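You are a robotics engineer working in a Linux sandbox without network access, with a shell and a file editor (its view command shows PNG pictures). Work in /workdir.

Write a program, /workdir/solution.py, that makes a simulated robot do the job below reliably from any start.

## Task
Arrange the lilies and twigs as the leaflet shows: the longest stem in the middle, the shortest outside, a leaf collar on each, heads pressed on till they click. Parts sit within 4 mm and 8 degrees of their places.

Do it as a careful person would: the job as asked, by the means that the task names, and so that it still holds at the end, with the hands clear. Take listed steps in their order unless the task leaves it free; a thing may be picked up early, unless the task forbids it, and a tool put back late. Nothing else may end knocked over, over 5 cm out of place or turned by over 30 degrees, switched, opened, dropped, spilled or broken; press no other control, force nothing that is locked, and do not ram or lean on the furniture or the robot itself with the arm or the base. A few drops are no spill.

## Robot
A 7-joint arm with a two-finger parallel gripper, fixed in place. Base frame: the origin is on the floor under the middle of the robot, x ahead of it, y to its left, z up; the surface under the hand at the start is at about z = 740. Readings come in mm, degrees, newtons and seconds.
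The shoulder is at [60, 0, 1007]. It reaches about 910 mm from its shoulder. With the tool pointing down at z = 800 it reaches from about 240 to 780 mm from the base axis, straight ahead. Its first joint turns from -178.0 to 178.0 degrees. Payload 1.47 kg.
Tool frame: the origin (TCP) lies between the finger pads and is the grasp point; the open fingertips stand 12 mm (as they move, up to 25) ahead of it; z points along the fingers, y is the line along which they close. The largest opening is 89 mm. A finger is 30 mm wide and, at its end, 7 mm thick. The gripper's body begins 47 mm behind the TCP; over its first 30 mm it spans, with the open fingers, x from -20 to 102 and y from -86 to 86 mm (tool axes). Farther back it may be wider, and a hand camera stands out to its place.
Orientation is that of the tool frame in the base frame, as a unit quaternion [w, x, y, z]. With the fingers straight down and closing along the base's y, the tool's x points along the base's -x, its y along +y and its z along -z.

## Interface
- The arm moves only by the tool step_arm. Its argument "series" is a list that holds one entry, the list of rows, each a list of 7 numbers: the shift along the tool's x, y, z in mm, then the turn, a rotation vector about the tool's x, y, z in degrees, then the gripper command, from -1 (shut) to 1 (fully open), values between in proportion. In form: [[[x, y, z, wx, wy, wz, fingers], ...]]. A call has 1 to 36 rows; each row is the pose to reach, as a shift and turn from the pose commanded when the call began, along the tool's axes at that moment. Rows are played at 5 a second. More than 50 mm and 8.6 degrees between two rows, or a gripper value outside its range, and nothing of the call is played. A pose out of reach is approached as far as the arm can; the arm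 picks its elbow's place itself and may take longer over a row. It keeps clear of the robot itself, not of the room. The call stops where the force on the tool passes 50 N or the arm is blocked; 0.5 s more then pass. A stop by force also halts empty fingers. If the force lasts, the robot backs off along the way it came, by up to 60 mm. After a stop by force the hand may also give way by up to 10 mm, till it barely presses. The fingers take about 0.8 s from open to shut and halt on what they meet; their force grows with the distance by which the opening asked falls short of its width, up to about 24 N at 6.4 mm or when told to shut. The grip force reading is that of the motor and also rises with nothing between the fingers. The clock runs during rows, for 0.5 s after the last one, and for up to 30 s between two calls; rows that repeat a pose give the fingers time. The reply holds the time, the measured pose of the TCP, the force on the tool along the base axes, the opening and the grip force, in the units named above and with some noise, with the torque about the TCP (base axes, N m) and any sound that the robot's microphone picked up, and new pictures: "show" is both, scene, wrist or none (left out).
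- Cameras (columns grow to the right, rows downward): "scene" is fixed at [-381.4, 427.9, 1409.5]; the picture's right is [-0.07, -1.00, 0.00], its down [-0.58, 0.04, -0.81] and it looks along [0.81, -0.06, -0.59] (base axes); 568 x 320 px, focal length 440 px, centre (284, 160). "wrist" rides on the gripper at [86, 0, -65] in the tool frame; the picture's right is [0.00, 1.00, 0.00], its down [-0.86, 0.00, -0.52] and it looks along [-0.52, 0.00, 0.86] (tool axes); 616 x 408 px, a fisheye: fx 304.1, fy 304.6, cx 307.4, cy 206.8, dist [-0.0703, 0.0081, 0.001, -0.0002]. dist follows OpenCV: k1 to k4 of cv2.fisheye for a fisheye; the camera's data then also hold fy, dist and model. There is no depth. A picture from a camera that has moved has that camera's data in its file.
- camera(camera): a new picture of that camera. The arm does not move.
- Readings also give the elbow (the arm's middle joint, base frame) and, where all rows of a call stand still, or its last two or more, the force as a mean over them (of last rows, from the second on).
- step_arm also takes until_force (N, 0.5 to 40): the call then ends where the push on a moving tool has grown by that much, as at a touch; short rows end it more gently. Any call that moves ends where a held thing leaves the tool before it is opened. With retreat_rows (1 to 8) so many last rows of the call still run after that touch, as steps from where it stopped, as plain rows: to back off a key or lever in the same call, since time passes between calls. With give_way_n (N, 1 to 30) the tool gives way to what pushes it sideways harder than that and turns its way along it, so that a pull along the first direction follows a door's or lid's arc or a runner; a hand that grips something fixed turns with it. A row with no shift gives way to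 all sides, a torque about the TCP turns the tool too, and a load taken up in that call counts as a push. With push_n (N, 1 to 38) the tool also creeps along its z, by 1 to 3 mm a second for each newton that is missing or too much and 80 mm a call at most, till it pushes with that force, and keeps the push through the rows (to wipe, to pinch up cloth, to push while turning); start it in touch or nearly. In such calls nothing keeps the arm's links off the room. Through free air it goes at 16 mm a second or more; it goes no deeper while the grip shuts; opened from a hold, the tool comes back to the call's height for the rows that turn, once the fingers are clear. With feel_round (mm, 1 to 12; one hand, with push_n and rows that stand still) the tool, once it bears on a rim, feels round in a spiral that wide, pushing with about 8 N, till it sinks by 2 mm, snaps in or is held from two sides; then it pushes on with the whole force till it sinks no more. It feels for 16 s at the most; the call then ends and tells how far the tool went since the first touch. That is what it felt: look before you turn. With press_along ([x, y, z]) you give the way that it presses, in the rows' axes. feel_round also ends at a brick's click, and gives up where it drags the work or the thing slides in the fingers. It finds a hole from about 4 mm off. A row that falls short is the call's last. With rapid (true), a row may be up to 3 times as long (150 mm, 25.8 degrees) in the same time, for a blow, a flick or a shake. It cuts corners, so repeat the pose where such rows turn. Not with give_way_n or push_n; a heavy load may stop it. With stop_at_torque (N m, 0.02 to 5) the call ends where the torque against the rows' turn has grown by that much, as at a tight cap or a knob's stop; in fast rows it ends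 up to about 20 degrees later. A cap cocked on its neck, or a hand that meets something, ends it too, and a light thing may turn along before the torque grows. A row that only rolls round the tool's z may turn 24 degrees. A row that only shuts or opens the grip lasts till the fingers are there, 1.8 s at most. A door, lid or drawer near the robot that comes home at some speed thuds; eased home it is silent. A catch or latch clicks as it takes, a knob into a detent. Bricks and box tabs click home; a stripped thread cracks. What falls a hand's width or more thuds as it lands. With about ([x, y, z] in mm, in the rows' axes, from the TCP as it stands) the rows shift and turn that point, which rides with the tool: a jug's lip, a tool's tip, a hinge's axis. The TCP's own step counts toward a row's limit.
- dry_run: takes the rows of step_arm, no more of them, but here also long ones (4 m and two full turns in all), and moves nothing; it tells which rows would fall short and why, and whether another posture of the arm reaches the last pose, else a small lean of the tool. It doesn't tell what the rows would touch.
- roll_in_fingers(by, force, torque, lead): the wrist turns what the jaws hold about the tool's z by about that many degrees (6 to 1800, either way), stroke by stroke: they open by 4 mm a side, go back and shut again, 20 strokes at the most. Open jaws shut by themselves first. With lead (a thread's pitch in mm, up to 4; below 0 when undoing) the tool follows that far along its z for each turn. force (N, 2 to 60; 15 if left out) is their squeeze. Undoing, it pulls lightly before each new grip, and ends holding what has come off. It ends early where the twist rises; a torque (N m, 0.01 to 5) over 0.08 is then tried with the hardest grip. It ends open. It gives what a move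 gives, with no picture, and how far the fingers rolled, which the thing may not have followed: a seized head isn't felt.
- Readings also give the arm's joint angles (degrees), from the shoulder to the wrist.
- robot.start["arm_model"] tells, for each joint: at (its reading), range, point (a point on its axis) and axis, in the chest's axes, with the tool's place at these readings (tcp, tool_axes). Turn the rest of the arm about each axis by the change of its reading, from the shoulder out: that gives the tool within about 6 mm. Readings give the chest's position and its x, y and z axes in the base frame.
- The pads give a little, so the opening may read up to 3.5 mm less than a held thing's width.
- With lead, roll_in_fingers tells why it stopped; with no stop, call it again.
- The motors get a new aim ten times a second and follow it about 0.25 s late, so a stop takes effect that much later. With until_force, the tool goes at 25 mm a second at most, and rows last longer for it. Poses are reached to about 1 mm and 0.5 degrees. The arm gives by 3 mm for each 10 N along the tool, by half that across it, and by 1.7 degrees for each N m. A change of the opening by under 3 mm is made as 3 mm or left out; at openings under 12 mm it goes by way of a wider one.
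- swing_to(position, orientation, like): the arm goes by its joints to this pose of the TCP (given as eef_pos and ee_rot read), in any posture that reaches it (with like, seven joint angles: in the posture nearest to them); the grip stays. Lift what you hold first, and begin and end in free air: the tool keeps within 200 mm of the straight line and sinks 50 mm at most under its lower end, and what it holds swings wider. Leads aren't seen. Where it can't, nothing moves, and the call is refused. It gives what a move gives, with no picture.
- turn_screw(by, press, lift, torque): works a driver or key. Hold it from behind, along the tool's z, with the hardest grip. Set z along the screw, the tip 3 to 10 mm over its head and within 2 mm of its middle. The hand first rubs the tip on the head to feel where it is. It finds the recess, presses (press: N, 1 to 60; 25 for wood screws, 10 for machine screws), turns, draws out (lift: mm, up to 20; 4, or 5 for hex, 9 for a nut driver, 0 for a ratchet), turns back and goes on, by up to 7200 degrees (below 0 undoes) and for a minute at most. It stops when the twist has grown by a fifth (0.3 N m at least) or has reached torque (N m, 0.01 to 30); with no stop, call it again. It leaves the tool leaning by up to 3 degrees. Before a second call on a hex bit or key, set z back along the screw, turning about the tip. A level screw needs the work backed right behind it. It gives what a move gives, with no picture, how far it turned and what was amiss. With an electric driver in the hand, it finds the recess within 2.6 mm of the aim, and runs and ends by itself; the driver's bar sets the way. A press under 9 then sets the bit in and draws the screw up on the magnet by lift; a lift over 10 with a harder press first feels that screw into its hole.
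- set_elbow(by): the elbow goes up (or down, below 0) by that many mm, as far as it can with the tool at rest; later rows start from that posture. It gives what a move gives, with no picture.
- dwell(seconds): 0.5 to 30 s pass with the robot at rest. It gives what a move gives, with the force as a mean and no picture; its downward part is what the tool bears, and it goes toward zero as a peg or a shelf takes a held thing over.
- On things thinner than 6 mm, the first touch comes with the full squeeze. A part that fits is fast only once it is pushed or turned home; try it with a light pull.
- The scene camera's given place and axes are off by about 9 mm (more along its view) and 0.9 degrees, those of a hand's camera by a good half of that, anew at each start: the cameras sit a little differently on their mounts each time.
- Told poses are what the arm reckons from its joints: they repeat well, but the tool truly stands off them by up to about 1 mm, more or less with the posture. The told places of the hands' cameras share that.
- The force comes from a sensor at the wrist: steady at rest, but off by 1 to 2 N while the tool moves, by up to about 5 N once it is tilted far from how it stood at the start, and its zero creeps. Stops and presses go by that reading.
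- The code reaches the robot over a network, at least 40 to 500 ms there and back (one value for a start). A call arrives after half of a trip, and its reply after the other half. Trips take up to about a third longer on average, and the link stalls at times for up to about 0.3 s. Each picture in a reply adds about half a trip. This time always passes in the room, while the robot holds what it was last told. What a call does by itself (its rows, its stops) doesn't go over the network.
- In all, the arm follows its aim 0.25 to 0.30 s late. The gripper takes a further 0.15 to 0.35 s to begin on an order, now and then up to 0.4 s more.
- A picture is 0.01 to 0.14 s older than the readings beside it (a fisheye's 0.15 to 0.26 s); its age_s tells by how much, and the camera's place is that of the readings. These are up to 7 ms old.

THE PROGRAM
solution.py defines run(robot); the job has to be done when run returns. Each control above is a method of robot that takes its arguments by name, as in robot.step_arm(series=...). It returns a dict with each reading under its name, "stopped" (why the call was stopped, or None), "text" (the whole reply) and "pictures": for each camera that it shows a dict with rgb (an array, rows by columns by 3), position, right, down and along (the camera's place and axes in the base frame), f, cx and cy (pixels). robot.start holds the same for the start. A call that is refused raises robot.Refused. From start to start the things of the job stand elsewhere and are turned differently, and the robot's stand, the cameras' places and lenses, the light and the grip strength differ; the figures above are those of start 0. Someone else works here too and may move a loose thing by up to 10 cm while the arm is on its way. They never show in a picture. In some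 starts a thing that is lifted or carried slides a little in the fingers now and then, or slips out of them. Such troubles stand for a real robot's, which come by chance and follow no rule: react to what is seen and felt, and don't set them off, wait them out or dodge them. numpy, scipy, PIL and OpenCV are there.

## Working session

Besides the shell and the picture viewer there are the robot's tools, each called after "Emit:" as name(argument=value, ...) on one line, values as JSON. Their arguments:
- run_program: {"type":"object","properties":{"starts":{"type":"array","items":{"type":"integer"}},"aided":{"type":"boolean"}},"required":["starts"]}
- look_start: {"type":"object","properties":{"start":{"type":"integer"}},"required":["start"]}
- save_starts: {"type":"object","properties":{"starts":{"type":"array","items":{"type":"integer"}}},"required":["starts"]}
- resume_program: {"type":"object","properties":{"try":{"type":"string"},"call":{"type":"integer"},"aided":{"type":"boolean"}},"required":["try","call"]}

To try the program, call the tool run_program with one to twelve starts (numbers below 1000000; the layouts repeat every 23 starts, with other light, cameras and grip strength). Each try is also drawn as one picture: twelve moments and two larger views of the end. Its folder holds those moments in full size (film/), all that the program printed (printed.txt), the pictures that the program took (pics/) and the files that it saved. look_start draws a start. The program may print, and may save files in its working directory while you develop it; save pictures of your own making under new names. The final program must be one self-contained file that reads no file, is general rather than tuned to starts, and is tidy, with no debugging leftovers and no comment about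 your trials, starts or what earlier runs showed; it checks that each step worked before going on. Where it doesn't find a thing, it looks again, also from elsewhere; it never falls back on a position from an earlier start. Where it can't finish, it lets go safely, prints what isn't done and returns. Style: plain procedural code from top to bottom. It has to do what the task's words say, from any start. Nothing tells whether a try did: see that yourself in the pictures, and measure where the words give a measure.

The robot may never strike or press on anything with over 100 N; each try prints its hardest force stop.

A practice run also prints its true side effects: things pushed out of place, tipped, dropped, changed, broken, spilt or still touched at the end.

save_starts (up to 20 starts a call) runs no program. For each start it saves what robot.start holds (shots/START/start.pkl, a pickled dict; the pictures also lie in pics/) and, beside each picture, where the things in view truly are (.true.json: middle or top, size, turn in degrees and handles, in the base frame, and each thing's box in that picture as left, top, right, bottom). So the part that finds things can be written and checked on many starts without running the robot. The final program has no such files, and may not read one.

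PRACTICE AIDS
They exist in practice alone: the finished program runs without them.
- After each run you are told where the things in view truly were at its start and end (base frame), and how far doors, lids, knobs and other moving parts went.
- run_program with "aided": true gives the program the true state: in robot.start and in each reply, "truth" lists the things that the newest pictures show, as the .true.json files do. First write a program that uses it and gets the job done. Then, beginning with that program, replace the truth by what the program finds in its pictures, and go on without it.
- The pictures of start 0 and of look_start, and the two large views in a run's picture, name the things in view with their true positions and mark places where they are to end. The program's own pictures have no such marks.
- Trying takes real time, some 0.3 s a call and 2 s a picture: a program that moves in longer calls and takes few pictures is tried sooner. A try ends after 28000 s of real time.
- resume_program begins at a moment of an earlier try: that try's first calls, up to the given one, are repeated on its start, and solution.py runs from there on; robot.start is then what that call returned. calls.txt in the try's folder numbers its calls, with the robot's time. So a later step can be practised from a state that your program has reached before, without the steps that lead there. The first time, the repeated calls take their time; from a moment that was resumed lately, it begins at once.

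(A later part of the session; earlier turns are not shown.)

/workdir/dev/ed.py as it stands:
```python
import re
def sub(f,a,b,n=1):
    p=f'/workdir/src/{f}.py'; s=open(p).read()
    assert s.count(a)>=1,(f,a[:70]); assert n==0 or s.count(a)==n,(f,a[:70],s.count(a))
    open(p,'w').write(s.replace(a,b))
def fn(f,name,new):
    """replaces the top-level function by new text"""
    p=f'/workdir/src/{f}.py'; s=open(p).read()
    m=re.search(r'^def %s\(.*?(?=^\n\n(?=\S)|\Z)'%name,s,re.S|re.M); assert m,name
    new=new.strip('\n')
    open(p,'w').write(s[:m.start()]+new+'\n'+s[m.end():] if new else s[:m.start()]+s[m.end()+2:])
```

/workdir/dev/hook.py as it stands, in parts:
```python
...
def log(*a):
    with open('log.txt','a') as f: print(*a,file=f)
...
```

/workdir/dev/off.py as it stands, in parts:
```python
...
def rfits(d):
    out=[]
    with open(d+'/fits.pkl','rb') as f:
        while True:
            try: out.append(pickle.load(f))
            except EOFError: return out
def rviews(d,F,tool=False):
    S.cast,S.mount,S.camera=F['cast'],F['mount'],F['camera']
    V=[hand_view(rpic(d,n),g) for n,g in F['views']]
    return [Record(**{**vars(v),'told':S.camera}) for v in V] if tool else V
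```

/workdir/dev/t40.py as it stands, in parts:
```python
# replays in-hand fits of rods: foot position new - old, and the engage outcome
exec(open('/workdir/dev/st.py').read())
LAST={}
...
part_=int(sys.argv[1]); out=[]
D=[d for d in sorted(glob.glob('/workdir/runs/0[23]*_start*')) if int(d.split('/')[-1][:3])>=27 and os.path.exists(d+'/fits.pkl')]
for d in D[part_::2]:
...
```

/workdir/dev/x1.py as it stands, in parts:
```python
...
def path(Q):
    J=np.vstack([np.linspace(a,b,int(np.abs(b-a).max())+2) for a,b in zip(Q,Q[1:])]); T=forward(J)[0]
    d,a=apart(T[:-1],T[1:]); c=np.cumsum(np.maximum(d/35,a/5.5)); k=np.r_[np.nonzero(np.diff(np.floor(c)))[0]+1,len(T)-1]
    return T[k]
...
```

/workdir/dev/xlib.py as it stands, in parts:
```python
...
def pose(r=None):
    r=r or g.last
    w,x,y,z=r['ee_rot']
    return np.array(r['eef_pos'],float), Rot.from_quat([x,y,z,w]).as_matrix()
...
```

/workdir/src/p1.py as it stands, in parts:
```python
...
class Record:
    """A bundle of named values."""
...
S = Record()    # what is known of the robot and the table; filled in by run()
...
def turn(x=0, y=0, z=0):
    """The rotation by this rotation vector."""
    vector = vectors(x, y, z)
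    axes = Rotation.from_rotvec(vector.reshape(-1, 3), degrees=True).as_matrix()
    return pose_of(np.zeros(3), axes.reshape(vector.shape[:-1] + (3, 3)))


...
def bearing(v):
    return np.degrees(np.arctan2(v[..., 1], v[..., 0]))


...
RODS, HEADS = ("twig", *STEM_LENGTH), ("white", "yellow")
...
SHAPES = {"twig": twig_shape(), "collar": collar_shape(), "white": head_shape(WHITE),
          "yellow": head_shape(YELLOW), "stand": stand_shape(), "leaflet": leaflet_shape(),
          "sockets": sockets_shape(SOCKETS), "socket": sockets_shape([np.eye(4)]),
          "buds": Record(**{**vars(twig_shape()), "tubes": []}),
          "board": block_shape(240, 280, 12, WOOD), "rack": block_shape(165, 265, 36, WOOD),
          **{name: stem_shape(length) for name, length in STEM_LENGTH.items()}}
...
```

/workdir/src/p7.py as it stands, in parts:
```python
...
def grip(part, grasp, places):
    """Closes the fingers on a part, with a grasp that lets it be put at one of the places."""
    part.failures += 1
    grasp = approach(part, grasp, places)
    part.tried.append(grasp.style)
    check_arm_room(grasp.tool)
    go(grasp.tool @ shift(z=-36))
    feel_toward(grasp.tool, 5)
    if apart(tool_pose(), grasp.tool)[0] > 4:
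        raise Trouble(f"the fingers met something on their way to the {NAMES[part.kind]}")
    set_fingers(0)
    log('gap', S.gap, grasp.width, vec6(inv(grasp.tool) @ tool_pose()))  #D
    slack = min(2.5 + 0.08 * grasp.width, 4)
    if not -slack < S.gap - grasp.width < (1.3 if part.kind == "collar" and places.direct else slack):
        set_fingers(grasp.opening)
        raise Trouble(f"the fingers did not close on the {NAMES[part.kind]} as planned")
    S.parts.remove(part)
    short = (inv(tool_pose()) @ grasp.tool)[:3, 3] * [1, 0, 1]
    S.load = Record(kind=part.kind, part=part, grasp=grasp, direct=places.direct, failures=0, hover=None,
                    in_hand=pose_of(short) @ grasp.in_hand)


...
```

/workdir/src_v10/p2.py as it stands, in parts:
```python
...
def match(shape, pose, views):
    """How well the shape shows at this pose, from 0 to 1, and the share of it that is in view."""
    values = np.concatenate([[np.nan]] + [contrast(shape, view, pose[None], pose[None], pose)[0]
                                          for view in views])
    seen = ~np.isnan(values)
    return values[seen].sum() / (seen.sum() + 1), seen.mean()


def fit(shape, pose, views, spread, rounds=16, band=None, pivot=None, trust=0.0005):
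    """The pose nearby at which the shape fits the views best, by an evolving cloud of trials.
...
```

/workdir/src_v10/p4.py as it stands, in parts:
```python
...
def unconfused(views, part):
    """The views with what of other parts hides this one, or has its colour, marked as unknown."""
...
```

```bash
cd /workdir && grep -h "^gap" runs/03[1-5]_*/log.txt | awk '$3==56||$3==49.6{print $3, $2}' | sort -n | awk '{a[$1]=a[$1]" "$2} END{for(k in a) print k":"a[k]}'; for r in "35 136 15 15" "35 136 17 17" "31 77 15 15"; do echo "#### $r"; W=140 ./lg $r | grep -e "^gap" -e "fit part" -e "fit load" -e "placed. [wy]" -e TROUBLE -e === | awk '{k=$1$2; if(k==p && ($2=="part"||$2=="load")) {l=$0} else {if(l) print l; l=$0}; p=k} END{print l}'; done
```

```text
56: 47.5 47.9 48.5 53.3 55.7 55.9 55.9 55.9 55.9 55.9 55.9 55.9 55.9 55.9 55.9 55.9 55.9 55.9 55.9 55.9 55.9 55.9 55.9 55.9 56.0 56.0 56.0 56.0 56.0 56.0 56.0 56.0 56.0 56.0 56.0 56.0 56.0 56.0 56.0 56.0 56.0 56.0 56.0 56.0 56.0 56.0 56.0 56.0 56.0 56.0 56.0 56.0 56.0 56.0 56.0 56.0 56.0 56.0 56.0 56.0 56.0 56.0 56.0 56.0 56.0 56.0 56.0 56.0 56.0 56.0 56.0 56.0 56.0 56.0 56.1 56.1 56.1 56.1 56.1 56.1 56.1 56.1 56.1 56.1 56.1 56.1 56.1 56.1 56.1 56.1 56.1
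49.6: 30.1 48.0 48.0 48.0 48.0 48.0 48.0 48.0 48.1 48.5 49.0 49.2 49.2 49.2 49.6 49.6 49.6 49.6 49.6
#### 35 136 15 15
=== step 15 [('white', 4, 0)] call 1305 t 3992 real 3197
 fit part white #1315 p432 d [-0. 0.1 0.1 -0.8 -0.9 0.8] score 0.75 ERR [301.6 -21.4 -139.1] tilt 74/12 yaw 131/-107.0
gap 56.0 56 [-0.1 0.6 -0.1 -0.2 -0. -0.1]
 fit load white #1327 p436 d [-0.6 -0.2 0.1 0.2 -0.3 0.3] score 0.52 0.56 ERR [232. -189.6 29.3] tilt 13/12 yaw -161/-107.0
 fit placed4 white #1335 p438 d [0.4 0.4 1.2 0.1 -0. -3.2] score 0.32 0.70 1.22 -3.28 ERR [229.8 -206. -0.2] tilt 14/13 yaw -164/-107.0
#### 35 136 17 17
=== step 17 [('yellow', 3, 0)] call 1368 t 4156 real 3299
 fit part yellow #1378 p450 d [0.1 0.1 -0. -0.1 0.8 0.2] score 0.74 
gap 49.6 49.6 [-0.1 -0.6 -0.1 0. 0.1 0.3]
 fit load yellow #1388 p454 d [-0. -0.1 -0. 0.1 0.1 0.3] score 0.83 0.81 
TROUBLE the head did not click 
=== step 17 [('yellow', 3, 0)] call 1396 t 4227 real 3347
 fit load yellow #1411 p460 d [0.1 0. 0.2 0.4 1.8 -0.4] score 0.72 0.71 
 fit placed3 yellow #1428 p462 d [0.4 0.5 2.5 -0.2 0. 14.6] score 0.79 0.81 2.48 14.27 
=== step 17 [('yellow', 3, 0)] call 1428 t 4314 real 3420
 fit part yellow #1436 p465 d [-0.5 -2.4 -0.4 -1.7 0.5 -0.6] score 0.73 
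gap 56.0 56 [-0.2 0.2 -0.4 0.2 -0.1 0. ]
 fit load yellow #1446 p467 d [-0.8 -0.8 0.6 -0.1 2.3 -0.5] score 0.74 0.75 
=== step 17 [('yellow', 3, 0)] call 1451 t 4379 real 3466
 fit part yellow #1458 p470 d [-0. 0.2 0.1 0. -0.2 0.2] score 0.80 
gap 56.0 56 [-0. -0.9 -0.4 0.1 -0.1 -0.1]
 fit load yellow #1471 p474 d [0.7 -0.2 0.2 0.2 0.5 -0.6] score 0.79 0.83 
 fit placed3 yellow #1480 p476 d [-0.8 -0.1 -0.4 0.1 -0.1 9.2] score 0.48 0.73 -0.36 9.47 
#### 31 77 15 15
=== step 15 [('white', 4, 0)] call 418 t 1199 real 1083
 fit part white #425 p160 d [-0.7 0.1 0.3 -1.8 0.5 -3.1] score 0.81 ERR [393.4 -461.4 -138.5] tilt 74/12 yaw -90/101.0
TROUBLE the white head cannot be taken as it lies 
=== step 15 [('white', 4, 0)] call 425 t 1216 real 1093
 fit part white #433 p163 d [-0. -0.1 -0. -0.3 -0.3 -0.4] score 0.78 ERR [162.1 -146.2 -138.2] tilt 73/12 yaw 123/101.0
gap 56.0 56 [-0.1 -0.6 -0.3 -0.1 0.3 0.1]
 fit load white #446 p167 d [1.5 -0.2 -1. 0.2 1.9 0.1] score 0.48 0.49 ERR [-262.9 -204. 20.8] tilt 14/12 yaw -22/101.0
 fit placed4 white #454 p169 d [0.6 -0.1 0.8 0. 0.3 -3.1] score 0.46 0.91 0.82 -3.63 ERR [-242. -189.1 0.5] tilt 13/13 yaw -25/101.0
```

```bash
cd /workdir && sed -n 95,245p src/p4.py
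```

```text
    """The pose of a part; one that is in place rides with the stand."""
    return part.pose if part.step is None else S.fixtures["stand"] @ part.pose


def carry(parts, change):
    for part in parts:
        part.pose = change @ part.pose


def middle_of(part):
    return point_of(place_of(part), z=SHAPES[part.kind].middle)


def hull_points(kind, pose):
    balls = SHAPES[kind].balls
    return apply(pose, (balls[:, None, :3] + balls[:, None, 3:] * np.vstack(
        [np.eye(3), -np.eye(3)])).reshape(-1, 3))


def without(views, parts):
    """The views with these parts marked as unknown."""
    return [blank_out(view, [hull_points(part.kind, place_of(part)) for part in parts])
            for view in views]


def pieces_of(kind, pose):
    """Convex point sets that together cover a part closely, each with its colour."""
    if kind in RODS:
        return [(hull_points(kind, pose), BARK if kind == "twig" else GREEN)]
    return [(apply(pose, patch), GREEN if colour == PLANT else colour)
            for patch, colour in SHAPES[kind].patches]


def unconfused(views, part):
    """The views with what of other parts hides this one, or has its colour, marked as unknown."""
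    colours, middle = {colour for _, colour in pieces_of(part.kind, np.eye(4))}, middle_of(part)
    pieces = [piece for other in all_but(part) for piece in pieces_of(other.kind, place_of(other))]

    def confusing(eye):
        return [points for points, colour in pieces if apply(inv(eye), points)[:, 2].min() > 0 and (
            colour in colours or norm(points - eye[:3, 3], axis=1).min() < norm(middle - eye[:3, 3]))]

    return [blank_out(view, confusing(eye_of(view))) for view in views]


def all_but(part):
    return [other for other in S.parts if other is not part]


def can_rest(kind, pose):
    """Whether a part could rest like this: in a hole of the rack, or on something but not in it."""
    if shape_at(kind, pose) is not SHAPES[kind]:
        offsets = (S.fixtures["rack"] @ S.holes - pose)[:, :2, 3]
        return len(S.holes) < len(SOCKETS) or norm(offsets, axis=1).min() < 9
    balls = moved_balls(pose, SHAPES[kind].balls)
    height = (balls[:, 2] - balls[:, 3] - support_height(balls[:, :3])).min()
    return -8 < height < (100 if over_fixture("stand", balls[:, :3], 30).any() else 20)


def settled(kind, pose):
    """A lying rod or head as it would rest on what is under it; a head rests on two petals."""
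    shape = SHAPES[kind]
    if kind in HEADS:
        pose = pose @ turn(z=bearing(pose[2, :3]) % 60 - 30)
    balls = moved_balls(pose, shape.balls)
    along = shape.balls[:, 2] - shape.middle
    axis = point_of(pose, z=shape.middle)[2] + along * pose[2, 2]
    needed = support_height(balls[:, :3]) + balls[:, 3] + axis - balls[:, 2]
    slopes = np.linspace(-0.4, 0.4, 161)
    heights = (needed - np.outer(slopes, along)).max(1)
    x, y, _ = middle = point_of(pose, z=shape.middle)
    tip = np.degrees(np.arcsin(slopes[heights.argmin()]) - np.arcsin(pose[2, 2]))
    return (shift(x, y, heights.min()) @ turn(*(tip * unit(np.cross(pose[:3, 2], UP))))
            @ pose_of(-middle) @ pose)


def refit_lying(kind, pose, views):
    """Fits a lying rod or head again from how it would rest, if the views agree with that."""
    shape, rest = SHAPES[kind], settled(kind, pose)
    if kind in HEADS:
        rest, slack = fit(shape, rest, views, (1.5, 1.5, 1, 2, 2, 4), 12), 0.015
    elif apart(pose @ shift(z=shape.middle), rest @ shift(z=shape.middle))[0] < 4:
        level = shift(z=shape.middle) @ turn(z=bearing(rest[2, :3]))
        rest, slack = fit(shape, rest, views, (0, 1.5, 1.5, 1.5, 0, 0), 8, pivot=level), 0.06
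    else:
        return pose
    return rest if match(shape, rest, views)[0] > match(shape, pose, views)[0] - slack else pose


def twig_guesses(pose, views):
    """The likeliest poses of a twig that lies along the line of this pose.

    It looks much the same when it is shifted by a bud or two, or turned end for end."""
    shape, offsets, guesses = SHAPES["twig"], np.arange(-60, 61, 2), []
    for flip in (0, 180):
        poses = (pose @ shift(z=shape.middle + offsets) @ turn(x=flip)
                 @ turn(z=np.arange(0, 360, 20))[:, None] @ shift(z=-shape.middle))
        scores = np.array([sum(np.nansum(contrast(shape, view, row, row, row[30]) - 0.25, 1)
                               for view in views) for row in poses])
        for _ in range(2):
            spin, k = np.unravel_index(scores.argmax(), scores.shape)
            guesses.append(poses[spin, k])
            scores[:, abs(offsets - offsets[k]) < 10] = -np.inf
    return guesses


def refit(kind, pose, views, spread=3.0, lean=6.0):
    """The pose of a part that is roughly known, and how well it matches there."""
    shape, slide, lying, rough = shape_at(kind, pose), 1, abs(pose[2, 2]) < 0.4, spread > 1.5
    if shape is not SHAPES[kind] and over_fixture("rack", pose[None, :3, 3])[0]:
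        x, y, _ = point_of(pose, z=shape.middle + 15)
        pose = shift(x, y, S.table + HEIGHTS["rack"] - RACK_DEPTH) @ turn(z=bearing(pose[:3, 0]))
        slide, lean = 0, 0.6
    elif kind in RODS:
        lean /= 3
    if rough:
        spin = 0 if kind in RODS else 12
        pose = fit(shape, pose, views, (spread, spread, spread * slide, lean, lean, spin), 7, band=3)
        spread, lean = 1.5, lean / 2 if slide else lean
    spreads = (spread, spread, spread * slide, lean, lean, 0 if kind in STEM_LENGTH else 8)
    guesses, results = [pose], []
    if kind == "twig" and lying and rough:
        guesses = twig_guesses(pose, views)
    elif kind == "twig" and not lying:
        guesses = [max(pose @ turn(z=np.arange(0, 360, 15)), key=lambda p: match(shape, p, views)[0])]
    for pose in guesses:
        pose = fit(shape, pose, views, spreads, 12, trust=0.0005 if slide else 0.003)
        if lying and kind != "collar":
            pose = refit_lying(kind, pose, views)
        results.append((pose, match(shape, pose, views)[0]))
    return max(results, key=lambda result: result[1])


def resting_axes(kind, upright):
    """The ways in which a part may be turned where it rests."""
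    if kind in RODS and upright:
        return np.eye(4)[None]
    if kind in RODS:
        yaw, tilt = combinations(np.arange(0, 360, 5), [78, 90, 102])
        return turn(z=yaw) @ turn(y=tilt)
    if kind == "collar" and upright:
        return turn(z=np.arange(0, 180, 15))
    if kind == "collar":
        yaw, roll, tilt = combinations(np.arange(0, 360, 20), [-18, 0, 18], [85, 172])
        return turn(z=yaw) @ turn(y=roll) @ turn(x=tilt)
    yaw, tilt = combinations(np.arange(0, 360, 15), [60, 76])
    axes = np.vstack([turn(z=yaw) @ turn(y=tilt), turn(x=[0, 180])])
    return np.vstack([axes, axes @ turn(z=30)])


def identify(kind, upright, colour, spot, views):
```

```bash
cd /workdir && cat dev/st.py | head -60; cat > dev/t41.py <<'E'
# spin ambiguity of lying heads: scores of the fitted spin and of 30 degrees on, against the gap found
exec(open('/workdir/dev/st.py').read())
part_=int(sys.argv[1])
D=[d for d in sorted(glob.glob('/workdir/runs/03[1-9]*_start*')) if os.path.exists(d+'/fits.pkl')]
for d in D[part_::2]:
    L=open(d+'/log.txt').read()
    for F in rfits(d):
        if F['tag']!='part' or F['kind'] not in HEADS: continue
        rest=L[L.index('fit part %s #%d '%(F['kind'],F['call'])):].split('\n')[1:4]
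        g=[l for l in rest[:2] if l.startswith('gap')]
        if not g: continue
        gap,w=map(float,g[0].split()[1:3])
        if w not in (56,49.6): continue
        S.fixtures=F['fixtures']; S.parts=[Record(kind=k,pose=p,step=None) for k,p,s in F['parts']]
        me=min(S.parts,key=lambda p:norm(p.pose[:3,3]-F['before'][:3,3])); V=unconfused(rviews(d,F),me); shape=SHAPES[F['kind']]
        a=F['after']; out=[]
        for s in (0,20,40):
            p=fit(shape,a@turn(z=s),V,(1.5,1.5,1.5,3,3,6),12); out.append('%.2f@%+.0f'%(match(shape,p,V)[0],(bearing((inv(a)@p)[:3,0])+30)%60-30))
        sc=[float(o[:4]) for o in out]; s0=match(shape,a,V)[0]
        if abs(gap-w)>2 or max(sc[1:])>s0+0.01: print(d[-12:],F['call'],F['kind'],w,gap,'tilt %.0f rest %.0f'%(np.degrees(np.arccos(a[2,2])),bearing(a[2,:3])%60-30),'%.2f'%s0,*out,flush=True)
E
(OMP_NUM_THREADS=1 python dev/t41.py 0 & OMP_NUM_THREADS=1 python dev/t41.py 1; wait) 2>&1 | tail -40
```

```text
# load a state of a run into S:  state(run,start,call)
exec(open('/workdir/dev/off.py').read())
def states(d):
    out=[]
    with open(d+'/states.pkl','rb') as f:
        while True:
            try: out.append(pickle.load(f))
            except EOFError: return out
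def rich(x):
    if isinstance(x,tuple) and len(x)==2 and isinstance(x[0],str) and x[0]=='Record': return Record(**{k:rich(v) for k,v in x[1].items()})
    if isinstance(x,list): return [rich(v) for v in x]
    return x
def state(run,start,call):
    d=rdir(run,start); st=[s for s in states(d) if s['calls']==call][0]
    for k,v in st.items(): setattr(S,k,rich(v))
    return d
import re
def at_call(d,call):
    """sets the reading to that of a call that has a fit"""
    F=[f for f in rfits(d) if f['call']>=call][0]
    l=[l for l in open(d+'/replies.txt') if l.startswith('%d '%F['call'])][0]; q=np.array(re.findall(r'\[([^\]]*)\]',l)[2].split(),float)
    x,y,z,w=Rotation.from_matrix(F['tool'][:3,:3]).as_quat(); S.reading={'ee_rot':[w,x,y,z],'eef_pos':F['tool'][:3,3],'joint angles':q,'stopped':None,'t':0}
    return F
/031_start77 497 yellow 56.0 56.0 tilt 74 rest 2 0.75 0.75@-0 0.75@+1 0.76@-0
/031_start91 484 yellow 56.0 56.0 tilt 73 rest -0 0.69 0.69@-0 0.69@-0 0.71@-0
/031_start91 513 white 56.0 56.0 tilt 85 rest -0 0.79 0.79@-0 0.79@+0 0.81@+0
/031_start89 498 yellow 49.6 48.5 tilt 76 rest 2 0.75 0.75@+0 0.76@+1 0.75@-0
/032_start83 406 white 56.0 56.0 tilt 73 rest 3 0.77 0.77@+0 0.77@+0 0.78@-0
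/032_start83 498 yellow 56.0 56.0 tilt 84 rest -0 0.75 0.75@-0 0.75@+0 0.77@-0
/032_start83 529 white 56.0 56.0 tilt 77 rest -12 0.77 0.76@+0 0.76@+0 0.78@-0
034_start118 518 yellow 56.0 56.0 tilt 75 rest -2 0.82 0.82@+0 0.83@+0 0.82@+0
034_start117 480 white 56.0 56.0 tilt 75 rest 2 0.79 0.78@+0 0.78@+0 0.80@-0
034_start117 522 white 49.6 49.2 tilt 66 rest -8 0.70 0.70@-0 0.70@+0 0.71@-0
034_start131 414 white 56.0 48.5 tilt 75 rest -0 0.58 0.57@+1 0.58@+26 0.57@-16
034_start117 633 yellow 56.0 56.0 tilt 76 rest -3 0.78 0.78@-0 0.78@+0 0.79@-1
034_start125 380 white 56.0 55.9 tilt 59 rest -20 0.67 0.67@-0 0.67@+0 0.68@-1
034_start131 587 white 56.0 47.9 tilt 76 rest -11 0.57 0.57@+1 0.59@+26 0.59@+26
034_start125 510 white 56.0 55.9 tilt 75 rest 0 0.76 0.76@+0 0.76@+0 0.77@-0
/034_start73 43 yellow 49.6 49.2 tilt 73 rest 3 0.76 0.75@-0 0.75@+0 0.77@+0
034_start136 35 white 49.6 30.1 tilt 71 rest -5 0.69 0.71@-0 0.70@-0 0.68@-0
035_start140 454 white 56.0 56.1 tilt 74 rest 2 0.82 0.82@+0 0.82@+0 0.83@-0
035_start148 397 white 49.6 49.0 tilt 59 rest -18 0.72 0.72@-0 0.72@+0 0.73@-0
035_start154 426 white 56.0 53.3 tilt 76 rest -6 0.60 0.60@+0 0.60@+15 0.59@-21
035_start155 454 yellow 56.0 56.0 tilt 75 rest -1 0.78 0.77@+0 0.77@+0 0.79@-0
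```

```bash
cd /workdir && f=runs/035_start136/log.txt; for r in 645,656 852,864 948,985; do sed -n ${r}p $f | grep -v -e "fit stand" | sed 's/array//g; s/np.float64//g; s/  */ /g; s/\[ /[/g' | cut -c1-160; echo ...; done
```

```text
 fit part twig #915 p299 d [-1.2 0.1 -0.4 0. 0.6 -5.7] score 0.46 ERR [-1.2 1.4 0.1] tilt 88/88 yaw -94/-116.0
 found twig False [248.7 593.3 745. ] 0.42 [-0.6 0.8 0. ]
plan twig [264. 572. 747.1] n 1 (([150., 10., 80., 0., 0.]), '139+25', ([77.4, 45.1, -0.6, 72.4, -6.7, 67.7, -50. ]))
gap 7.2 10 [-1. 0.2 -0.1 0.3 -0.2 0.1]
hub [75. -14. 30. 87. 0. 106. 124.7]
hub [75. -14. 0. 87. 0. 106. 0.]
hub [69. -14. 0. 87. 0. 106. 0.]
TROUBLE there is no free way to the next place 
=== step 0 [('twig', 5, 0)] call 919 t 2916 real 2482
untwist [66.2 47.4 16.4 58.1 -18.7 81.8 -48. ] [92.3 25.8 9.4 67. -83.2 52.8 86.9]
 fit load twig #928 p301 d [-1.2 -0.8 -0.9 1.5 -0.2 4.1] score 0.84 0.83 ERR [-0.5 0.5 1.1] tilt 3/2 yaw -129/-117.0
 fit foot twig #928 p301 d [0. -0. 0. -0. -0. 0.] score 0.00 -0.00 -0.00 -0.00 ERR [-394.6 -447.3 -857.4] tilt 100/10 yaw 166/-110.0
...
plan collar [454.5 59.5 747.4] n 0 None
plan collar [454.5 59.5 747.4] n 26 (([28.3, 83.5, 90. , 0. , 1. ]), '118+110', ([94.8, 24.9, -88.5, 139.7, 36.2, 49.4, 130.9]))
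 fit part collar #1218 p404 d [-0.3 -0.2 0.9 1.9 0.2 3.2] score 0.82 ERR [-1.3 0.7 -0.1] tilt 90/89 yaw -61/119.0
plan collar [453.6 59.3 746.9] n 26 (([28.3, 83.5, 90. , 0. , 1. ]), '131+112', ([101.7, 26.6, -92.5, 143.3, 38.3, 45.1, 130.9]))
 fit part collar #1221 p405 d [-0.1 0.6 0.2 0.3 0.1 -0.2] score 0.82 ERR [-1.5 0.6 0.4] tilt 90/89 yaw -61/119.0
plan collar [453.4 59.2 747.4] n 26 (([28.3, 83.5, 90. , 0. , 1. ]), '125+113', ([102.1, 25.7, -92.9, 143.7, 37.8, 44.4, 131. ]))
gap 83.5 83.5 [-0.7 0.4 -0.8 0. -0. -0.1]
hub [75. -14. 30. 87. 0. 106. 144.3]
TROUBLE the arm did not get where it was sent 
=== step 13 [('collar', 2, 80)] call 1227 t 3779 real 3057
untwist [154.8 -13.6 -35. 85.3 -14.7 108.2 159.1] [78.1 42.4 39.2 116.1 -115.9 91.5 144.3]
 refused [154.8 -13.6 -35. 85.3 -14.7 108.2 159.1] [129.2 5.1 -10.3 95.6 -48.4 102.6 154.2] it found no way there; nothing moved
hub [75. -14. 30. 87. 0. 106. 144.3]
...
 fit part yellow #1375 p449 d [-0.7 0.1 0.5 -0.2 -0.2 -0.3] score 0.75 
plan yellow [687.3 221.9 764.2] n 1 (([61.5, 49.6, -65. , 0. , 0. ]), '63+40', ([10.5, 57.2, 1.5, 50.8, 12.9, 76.1, -137.6]))
 fit part yellow #1378 p450 d [0.1 0.1 -0. -0.1 0.8 0.2] score 0.74 
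plan yellow [687.5 222. 763.7] n 1 (([61.5, 49.6, -65. , 0. , 0. ]), '68+40', ([10.2, 58.4, 1.6, 48.8, 13.4, 77.4, -138. ]))
gap 49.6 49.6 [-0.1 -0.6 -0.1 0. 0.1 0.3]
 fit load yellow #1385 p452 d [-0.5 -0.5 0. -0.1 -0.1 0.3] score 0.82 0.79 
 fit placed3 medium #1385 p452 d [0.1 -0.1 0. -0.4 0.2 0. ] score 0.89 0.17 ERR [-3.1 0.8 0. ] tilt 9/8 yaw -42/-75.0
 fit load yellow #1388 p454 d [-0. -0.1 -0. 0.1 0.1 0.3] score 0.83 0.81 
 fit placed3 medium #1388 p454 d [-0.2 0.5 -0. 0.1 0.2 -0. ] score 0.87 0.19 ERR [-2.9 1. 0. ] tilt 9/8 yaw -42/-75.0
engage [-1.5 0. ] False height 2.5 of 12.5 [1.0, -1.0, 1.5]
press True False height -0.1 [3.0, -1.8, 12.8]
press True False height -0.7 [3.7, -2.0, 16.2]
press True False height -3.0 [4.1, -1.1, 18.8]
press True False height -7.0 [4.2, -1.1, 19.2]
TROUBLE the head did not click 
=== step 17 [('yellow', 3, 0)] call 1396 t 4227 real 3347
 fit load yellow #1402 p456 d [-3.5 0.2 8.1 7.1 -8.8 -0.2] score 0.12 0.80 
 fit placed3 medium #1402 p456 d [0.5 0.4 0. 0.4 -0.1 0. ] score 0.90 0.24 ERR [-2.6 0.7 -0. ] tilt 9/7 yaw -42/-76.0
 fit load yellow #1408 p458 d [-2.2 1.4 5.1 8.3 -2.7 -0.8] score 0.17 0.70 
 fit placed3 medium #1408 p458 d [-0. 0.4 0. 0.1 -0.3 -0. ] score 0.87 0.20 ERR [-2.7 1.2 0.1] tilt 8/7 yaw -42/-76.0
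 fit load yellow #1411 p460 d [0.1 0. 0.2 0.4 1.8 -0.4] score 0.72 0.71 
 fit placed3 medium #1411 p460 d [0.7 0.3 0. -0.2 -0. 0. ] score 0.76 0.34 ERR [-1.9 1.2 0. ] tilt 8/7 yaw -42/-76.0
engage [-1.5 0. ] False height 14.4 of 12.5 [0.9, -1.1, 1.1]
engage [-3.1 0. ] False height 14.6 of 12.5 [0.7, -1.1, 1.1]
engage [0.1 0. ] False height 5.7 of 12.5 [0.6, -1.0, 2.2]
press True False height 4.1 [0.2, -2.6, 14.7]
press True False height 3.6 [0.3, -3.0, 21.3]
press True False height 0.5 [1.1, -3.1, 22.4]
press True False height 0.3 [1.8, -3.1, 26.3]
 call 1424 stopped in row 9: the held thing left the tool; the commanded pose is now the measured one []
 fit placed3 yellow #1428 p462 d [0.4 0.5 2.5 -0.2 0. 14.6] score 0.79 0.81 2.48 14.27 
=== step 17 [('yellow', 3, 0)] call 1428 t 4314 real 3420
plan yellow [338.3 368.3 921.7] n 5 (([61.5, 56. , -45. , 0. , 0. ]), '20+31', ([70.4, 20.5, 1.8, 85. , -27.5, 100.8, -50. ]))
 fit part yellow #1433 p464 d [1.6 0.7 -0.8 3.3 -1.3 1.6] score 0.78 
plan yellow [339.5 368.1 920.7] n 3 (([61.5, 56. , -55. , 0. , 0. ]), '39+19', ([73.1, 23. , 2.2, 84.9, -32.5, 103.2, -47.4]))
 fit part yellow #1436 p465 d [-0.5 -2.4 -0.4 -1.7 0.5 -0.6] score 0.73 
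plan yellow [340.1 366.8 920. ] n 3 (([61.5, 56. , -55. , 0. , 0. ]), '42+19', ([73.6, 25. , 2. , 82.9, -33.1, 105.1, -47.5]))
...
```

```bash
cd /workdir && python - <<'E'
exec(open('/workdir/dev/ed.py').read())
sub('p7','''    slack = min(2.5 + 0.08 * grasp.width, 4)
    if not -slack < S.gap - grasp.width < (1.3 if part.kind == "collar" and places.direct else slack):
''','''    under = over = min(2.5 + 0.08 * grasp.width, 4)
    if places.direct and part.kind not in RODS:
        under, over = (2.2, over) if part.kind in HEADS else (under, 1.3)
    if not -under < S.gap - grasp.width < over:
''')
E
for f in src/p?.py; do grep -v '#D' $f | awk -v f=$f 'length>100{print f": "length": "$0}'; done
```

```text
src/p1.py: 102:     """The tool pointing down, its camera toward the heading, its fingers leaning that way by tilt."""
src/p1.py: 105:     strips = np.stack([vectors(r, side * w, h)[k:len(r) - 1 + k] for k in (0, 1) for side in (1, -1)], 1)
src/p1.py: 102:     tubes = [(np.eye(4), 0, 6.75, 18, 6.75, GREEN, (0,)), (np.eye(4), 18, 7.4, 30.6, 13.4, PLANT, ()),
src/p1.py: 101:     return Record(tubes=tubes, rims=[(edge, out, colour)], patches=patches_of(tubes, strips, colour),
src/p1.py: 103:     return Record(**{**vars(shape), "tubes": [(frame, RACK_DEPTH + 3, *rest, (1,)), *shape.tubes[1:]]})
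src/p2.py: 112:     return np.maximum(core, ramp(near, 0.2, 0.7) * ramp(off / (cv2.dilate(off, np.ones((5, 5))) + 1), 0.8, 0.1))
src/p2.py: 101:                                 borderMode=cv2.BORDER_REPLICATE) for k in range(0, len(row), 30000)])
src/p2.py: 101:     """The colour that the shape itself shows at these points, seen from the eye; TABLE beside it."""
src/p3.py: 105:     spins = np.eye(3) + sin(angles) * S.arm.crosses + (1 - cos(angles)) * (S.arm.crosses @ S.arm.crosses)
src/p3.py: 101:     easy = np.clip(joints, [-97, -38, -180, 50, -110, -15, -180], [97, 180, 180, 135, 110, 180, 180])
src/p3.py: 101:     seeds[..., 2], seeds[..., 4:6] = twist, np.array([(0, 75), (80, 70), (-80, 70), (0, -10)])[wrist]
src/p4.py: 101:     colour, rise, box = {"board": (WOOD, 12, FOOTPRINTS[name]), "rack": (WOOD, 30, FOOTPRINTS[name]),
src/p4.py: 102:             colour in colours or norm(points - eye[:3, 3], axis=1).min() < norm(middle - eye[:3, 3]))]
src/p4.py: 101:         pose = fit(shape, pose, views, (spread, spread, spread * slide, lean, lean, spin), 7, band=3)
src/p4.py: 102:         guesses = [max(pose @ turn(z=np.arange(0, 360, 15)), key=lambda p: match(shape, p, views)[0])]
src/p4.py: 105:             (("yellow",), False, YELLOW, (18, 30, 46), 10), (("white",), False, WHITE, (18, 30, 46), 10),
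src/p4.py: 101:     shown = cv2.GaussianBlur(shown, (0, 0), size / 3) - cv2.GaussianBlur(shown, (0, 0), 8 + size / 3)
src/p4.py: 103:     along, across = [apply(turn(z=np.arange(0, 180, 12))[:, None], level_grid((0, 0), 8, 1, 0))[..., k]
src/p4.py: 109:         score, seen = match(shape_at(part.kind, part.pose), part.pose, best_views(views, middle_of(part), 5))
src/p5.py: 102:             reached = straight_way(line(here, end), reached, margin if back + rise > 50 else at_first)
src/p5.py: 102:                 ways.append((back + rise * (1 + norm(slant)), [corner] * bool(back) + [end], reached))
src/p5.py: 102:         end = posture() if there else straight_way(line(here, goal), posture(), room_at([here, goal]))
src/p5.py: 102:     feel_toward(max(ends, key=lambda end: clearance(line(here, end)[1:]).clip(None, 8).mean()), 10, 5)
src/p5.py: 103:     return [blank_out(view, [piece for piece, _ in pieces_of(S.load.kind, view.tool @ S.load.in_hand)])
src/p5.py: 104:         swerve, lean, farther = combinations([0, -25, 25, -50, 50], [0, -18, 18, 36], [0, 60, 130, 220])
src/p5.py: 103:         pose = visit(facing(point, bearing(point) + heading + swerve, tilt + lean, distance + farther),
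src/p5.py: 104:         raise Trouble("the " + " and the ".join(set(FOOTPRINTS) - set(S.fixtures)) + " cannot be found")
src/p5.py: 103:                         and shape_at(part.kind, part.pose) is not SHAPES[part.kind]]).reshape(-1, 4, 4)
src/p6.py: 102:     holds.append(hold(shift(z=12), heading, tilt, x, 13, 14.4, 25, 70 + 0.7 * abs(tilt), [edges[2:]]))
src/p6.py: 105:     holds.append(hold(shift(z=28.3), heading, tilt, x, 3, 83.5, FULL_GAP, 50 + 0.5 * abs(x), [[(0, 0)]]))
src/p6.py: 103:     return holds + [hold(turn(z=leaf) @ shift(32, 0, 28) @ turn(x=side), heading, tilt, x, 18, 4.5, 16,
src/p6.py: 101:                                                          -120, -12, 0, 20, 40, 60, 75, 90, 105, 120])
src/p6.py: 103:     pairs = hold(top, heading, tilt, 0, 6, 49.6, 62, cost + 10, [[(-12, 0)], [(12, 0)]], direct=direct)
src/p6.py: 103:     heading, tilt, swerve = combinations(np.arange(0, 360, 60), np.arange(-135, 150, 15), [0, -15, 15])
src/p6.py: 104:     rim = hold(top, heading + swerve, tilt, 0, 6, 49.6, 62, 40 + abs(swerve), [[(-13.7, 0), (13.7, 0)]])
src/p6.py: 103:     cover = np.min([pad_cover(apply(gripped @ pivots, group), way.width) for group in way.contacts], 0)
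src/p6.py: 105:     cost = way.cost[live] + 60 / cover[live] + setback_cost(way_in[:, -1]) + crowding(np.minimum.reduce([
src/p6.py: 101:     """The poses of a rod in the holes of the rack that are known to be free, with entry and cost."""
src/p6.py: 101:                 cost + effort + 25 * drop) for spot, cost in free_spots(part) for drop in (0, 6, 15)]
src/p7.py: 105:     S.load = Record(kind=part.kind, part=part, grasp=grasp, direct=places.direct, failures=0, hover=None,
src/p7.py: 103:     error, period = inv(nominal_pose(part.step)) @ place_of(part), 180 if part.kind == "collar" else 60
src/p7.py: 101: # How far to aim toward the hand and across at first: thin things look a little nearer than they are.
src/p7.py: 102:     pivot, stem = point_of(S.fixtures["stand"] @ SOCKETS[socket], z=SOCKET_DEPTH / 2), stem_in(socket)
src/p7.py: 101:     """Whether a loose part lies on the stand, or would be hard to take once the rods stand there."""
```

```bash
cd /workdir && sed -n 1,94p src/p4.py; echo .......; sed -n 245,371p src/p4.py
```

```text
# ---------------------------------------------------------------- finding things

GOOD_MATCH = {"collar": 0.52, **dict.fromkeys(HEADS, 0.42), **dict.fromkeys(RODS, 0.38)}
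SURE_MATCH = {**GOOD_MATCH, "collar": 0.7}    # a collar looks much the same when upside down
FAIR_MATCH, POOR_MATCH = 0.32, 0.19


def level_grid(centre, radius, pitch, height):
    steps = np.arange(-radius, radius + 1, pitch)
    return vectors(centre[0] + steps[None], centre[1] + steps[:, None], height)


def in_rectangle(points, rectangle, margin=0):
    x0, y0, x1, y1 = np.add(rectangle, [-margin, -margin, margin, margin])
    x, y = points[..., 0], points[..., 1]
    return (x > x0) & (x < x1) & (y > y0) & (y < y1)


def over_fixture(name, points, margin=0):
    return in_rectangle(apply(inv(S.fixtures[name]), points), FOOTPRINTS[name], margin)


def depth_in(polygon, points, walls_only=False):
    """How far inside a convex polygon the points lie, seen from above.

    Only edges that the robot stands well inside of can have a wall along them."""
    inward = unit((np.roll(polygon, -1, 0) - polygon)[:, ::-1] * [-1, 1])
    base = -(inward * polygon).sum(1)
    chosen = base > (300 if walls_only else -np.inf)
    return (points[..., :2] @ inward[chosen].T + base[chosen]).min(-1, initial=1000)


def hull_of(points):
    hull = cv2.convexHull(np.ascontiguousarray(points[:, :2], np.float32))
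    return cv2.approxPolyDP(hull, 8, True)[:, 0].astype(float)


def find_table(views):
    """The outline of the table top."""
    grid = level_grid((400, 0), 1200, 10, S.table)
    top = (seen_colour(views, grid, TABLE) > 0.7) & (norm(grid[..., :2], axis=-1) > 170)
    top = cv2.morphologyEx(top.astype(np.uint8), cv2.MORPH_OPEN, np.ones((3, 3)))
    count, labels = cv2.connectedComponents(cv2.dilate(top, np.ones((11, 11))))
    if count < 2:
        raise Trouble("the table was not seen")
    return hull_of(grid[(labels == np.bincount(labels[top > 0]).argmax()) & (top > 0)])


def support_height(points, margin=0):
    """The height of what lies under these points."""
    height = np.full(points.shape[:-1], float(S.table))
    for name in set(S.fixtures) - {"leaflet"}:
        height[over_fixture(name, points, margin)] = S.table + HEIGHTS[name]
    return height


def find_fixture(name, views, centre, radius, needed=0.4):
    """The pose of the board, the rack, the stand or the leaflet, or None."""
    colour, rise, box = {"board": (WOOD, 12, FOOTPRINTS[name]), "rack": (WOOD, 30, FOOTPRINTS[name]),
                         "stand": (THING, 30, FOOTPRINTS[name]),
                         "leaflet": (THING, 0, (-210, 0, 210, 70))}[name]
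    grid = level_grid(centre, radius + 240, 6, S.table + rise)
    shown = seen_colour(views, grid, colour, unseen=0.4) - 0.4
    shown[depth_in(S.outline, grid) < 10] = -0.2
    for other in set(S.fixtures) - {name}:
        shown[over_fixture(other, grid, 8)] = -0.2
    cells, best = level_grid((0, 0), 240, 6, 0), (-np.inf, None)
    for yaw in range(0, 360 if name == "leaflet" else 180, 5):
        local = apply(turn(z=-yaw), cells)
        inside = in_rectangle(local, box)
        band = in_rectangle(local, box, 24) & ~inside
        if name == "leaflet":
            band &= local[..., 1] < box[3]
        score = cv2.filter2D(shown, -1, inside / inside.sum() - band / band.sum())[40:-40, 40:-40]
        if score.max() > best[0]:
            x, y, _ = grid[40:-40, 40:-40].reshape(-1, 3)[score.argmax()]
            best = score.max(), shift(x, y, S.table) @ turn(z=yaw)
    views = best_views(views, best[1][:3, 3], 6)
    if not views:
        return None
    poses = [fit(SHAPES[name], best[1] @ turn(z=flip), views, (5, 5, 0, 0, 0, 2))
             for flip in ((0, 180) if name in ("stand", "board") else (0,))]
    scores = np.array([match(SHAPES[name], pose, views)[0] for pose in poses])
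    if scores.max() < needed:
        return None
    if name == "board":
        pegs = PEGS[:, None] + vectors(*combinations([-2, 0, 2], [-2, 0, 2], [-2]))
        scores = [np.median(seen_colour(views, apply(pose, pegs), BARK).max(1)) for pose in poses]
    return poses[np.argmax(scores)]


def place_of(part):
.......
def identify(kind, upright, colour, spot, views):
    """The best pose for a part of this kind that shows this colour at this spot, and its match."""
    shape, steps = shape_at(kind, resting_axes(kind, upright)[0]), np.arange(-2, 3)
    if kind in RODS:
        along = [RACK_DEPTH + 35] if upright else np.arange(0, 2 * shape.middle, 5)
        offsets = shift(*combinations([-2, 0, 2], [-2, 0, 2], along))
    elif colour == GREEN:
        offsets = shift(*combinations(2.5 * steps, 2.5 * steps, 8 + 2.5 * steps))
    else:
        offsets = shift(*combinations(4 * steps, 4 * steps, 44 + 4 * steps))
    trials = []
    for rest in pose_of(spot) @ resting_axes(kind, upright):
        poses = rest @ inv(offsets)
        about = poses[len(poses) // 2]
        score = sum(np.nansum(contrast(shape, view, poses, poses, about, 2.5) - 0.25, 1)
                    for view in views[:4])
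        trials.append((score.max(), poses[score.argmax()]))
    trials.sort(key=lambda trial: -trial[0])
    return max((refit(kind, pose, views) for _, pose in trials[:2]), key=lambda result: result[1])


def credit(kind, pose, views):
    """The most that a match at this pose may count: nothing if the part could not lie like this
    or is mostly out of view, and little for a lying twig that shows no buds."""
    shape = shape_at(kind, pose)
    if not can_rest(kind, pose) or match(shape, pose, views)[1] < 0.25:
        return 0
    score, seen = match(SHAPES["buds"], pose, views) if shape is SHAPES["twig"] else (1, 1)
    return 1.5 * score * (seen > 0.3)


def stem_kind(spot, views):
    """Which of the stems stands at this spot over the rack, by the height at which green ends."""
    def step_at_top(kind):
        top = S.table + HEIGHTS["rack"] - RACK_DEPTH + STEM_LENGTH[kind]
        points = vectors(spot[0], spot[1], top + np.array([[-15, -10, -5, 7, 11, 15]]))
        return sum(np.nan_to_num(sample(view, apply(inv(eye_of(view)), points), [GREEN] * 6)
                                 @ [1, 1, 1, -1, -1, -1])[0] for view in views)
    return max(STEM_LENGTH, key=step_at_top)


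def loose_parts(kind):
    return [part for part in S.parts if part.step is None and part.kind == kind]


def lose(part):
    S.parts.remove(part)
    S.last_seen.append((part.kind, middle_of(part)))


def missing(kind):
    known = S.parts + [S.load] * bool(S.load)
    return sum(step[0] == kind for step in STEPS) - sum(part.kind == kind for part in known)


# What is searched for, the plainest first: kinds, upright, colour, heights, and the blob's size.
SEARCHES = [(("twig",), True, BARK, (12, 25, 35, 52, 68), 1.5),
            (tuple(STEM_LENGTH), True, GREEN, (12, 25, 35, 45, 58), 1.5),
            (("yellow",), False, YELLOW, (18, 30, 46), 10), (("white",), False, WHITE, (18, 30, 46), 10),
            (("collar",), True, GREEN, (8,), 3), (("white",), False, GREEN, (8,), 3),
            (("collar",), False, GREEN, (8,), 3), (("collar",), False, GREEN, (21,), 3),
            (("twig",), False, BARK, (5,), 1.5),
            *[((kind,), False, GREEN, (4,), 1.5) for kind in STEM_LENGTH]]


def blobs(views, grid, wanted, colour, rises, size):
    """How much a blob of this colour and size stands out over each cell, and at what height."""
    shown = np.zeros(grid.shape[:2] + (len(rises),), np.float32)
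    cells = cv2.dilate(wanted.astype(np.uint8), np.ones((25, 25))) > 0
    shown[cells] = seen_colour(views, grid[cells][:, None] + np.outer(rises, UP), colour)
    if colour in (WHITE, YELLOW):
        shown = cv2.morphologyEx(shown, cv2.MORPH_CLOSE, np.ones((7, 7)))
    shown = cv2.GaussianBlur(shown, (0, 0), size / 3) - cv2.GaussianBlur(shown, (0, 0), 8 + size / 3)
    shown = shown.reshape(grid.shape[:2] + (-1,)) * wanted[..., None]
    if colour in (WHITE, YELLOW):
        return shown.max(-1), np.array(rises)[shown.argmax(-1)]
    return shown.mean(-1), np.full(wanted.shape, rises[len(rises) // 2])


def streaks(shown):
    """What of a map lies on straight lines."""
    along, across = [apply(turn(z=np.arange(0, 180, 12))[:, None], level_grid((0, 0), 8, 1, 0))[..., k]
                     for k in (0, 1)]
    kernels = ramp(abs(across), 1, 0) * (abs(along) < 8)
    return np.max([cv2.filter2D(shown, -1, kernel / kernel.sum()) for kernel in kernels], 0)


def find_parts(views, centre, radius):
    """Searches the views round this place for all parts whose whereabouts are not known."""
    grid = level_grid(centre, radius + 40, 3, 0)
    grid[..., 2] = support_height(grid)
    wanted = (depth_in(S.outline, grid) > -10) & (norm((grid - centre)[..., :2], axis=-1) < radius)
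    wanted &= ~over_fixture("leaflet", grid) & (norm(grid[..., :2], axis=-1) < 980)
    views, doubtful = without(views, S.parts), []
    for kinds, upright, colour, rises, size in SEARCHES:
        cells = wanted & over_fixture("rack", grid) if upright and kinds[0] in RODS else wanted
        if not any(map(missing, kinds)) or not cells.any():
            continue
        shown, height = blobs(views, grid, cells, colour, rises, size)
        lying_rod, failures = kinds[0] in RODS and not upright, 0
        if lying_rod:
            shown = np.minimum(shown, 1.3 * streaks(shown))
        while any(map(missing, kinds)) and shown.max() > 0.25 and failures < 6 + 3 * lying_rod:
            cell = np.unravel_index(shown.argmax(), shown.shape)
            spot = grid[cell] + height[cell] * UP
            shown[norm(grid - grid[cell], axis=-1) < 10 + 2 * size] = 0
            near = best_views(views, spot, 5)
            if not near or seen_colour(views, spot + size * np.eye(3)[None], colour).max() < 0.3:
                continue
            kind = stem_kind(spot, best_views(views, spot, 8)) if len(kinds) > 1 else kinds[0]
            pose, score = identify(kind, upright, colour, spot, near)
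            log('  found', kind, upright, spot, '%.2f' % score, pose[:3, 2])  #D
            score = min(score, credit(kind, pose, near))
            part = Record(kind=kind, pose=pose, step=None, failures=0, tried=[], score=score)
            if score > SURE_MATCH[kind] and missing(kind):
                S.parts.append(part)
                views = without(views, [part])
            else:
                doubtful.append(part)
                failures += 1 if score < GOOD_MATCH[kind] else 0.5
                if lying_rod and score < POOR_MATCH:
                    shown[cKDTree(hull_points(kind, pose)[:, :2]).query(grid[..., :2])[0] < 5] = 0
    for part in sorted(doubtful, key=lambda part: -part.score):
        score, seen = match(shape_at(part.kind, part.pose), part.pose, best_views(views, middle_of(part), 5))
        if missing(part.kind) and min(score, part.score) > FAIR_MATCH and seen > 0.3:
            S.parts.append(part)
            views = without(views, [part])
```

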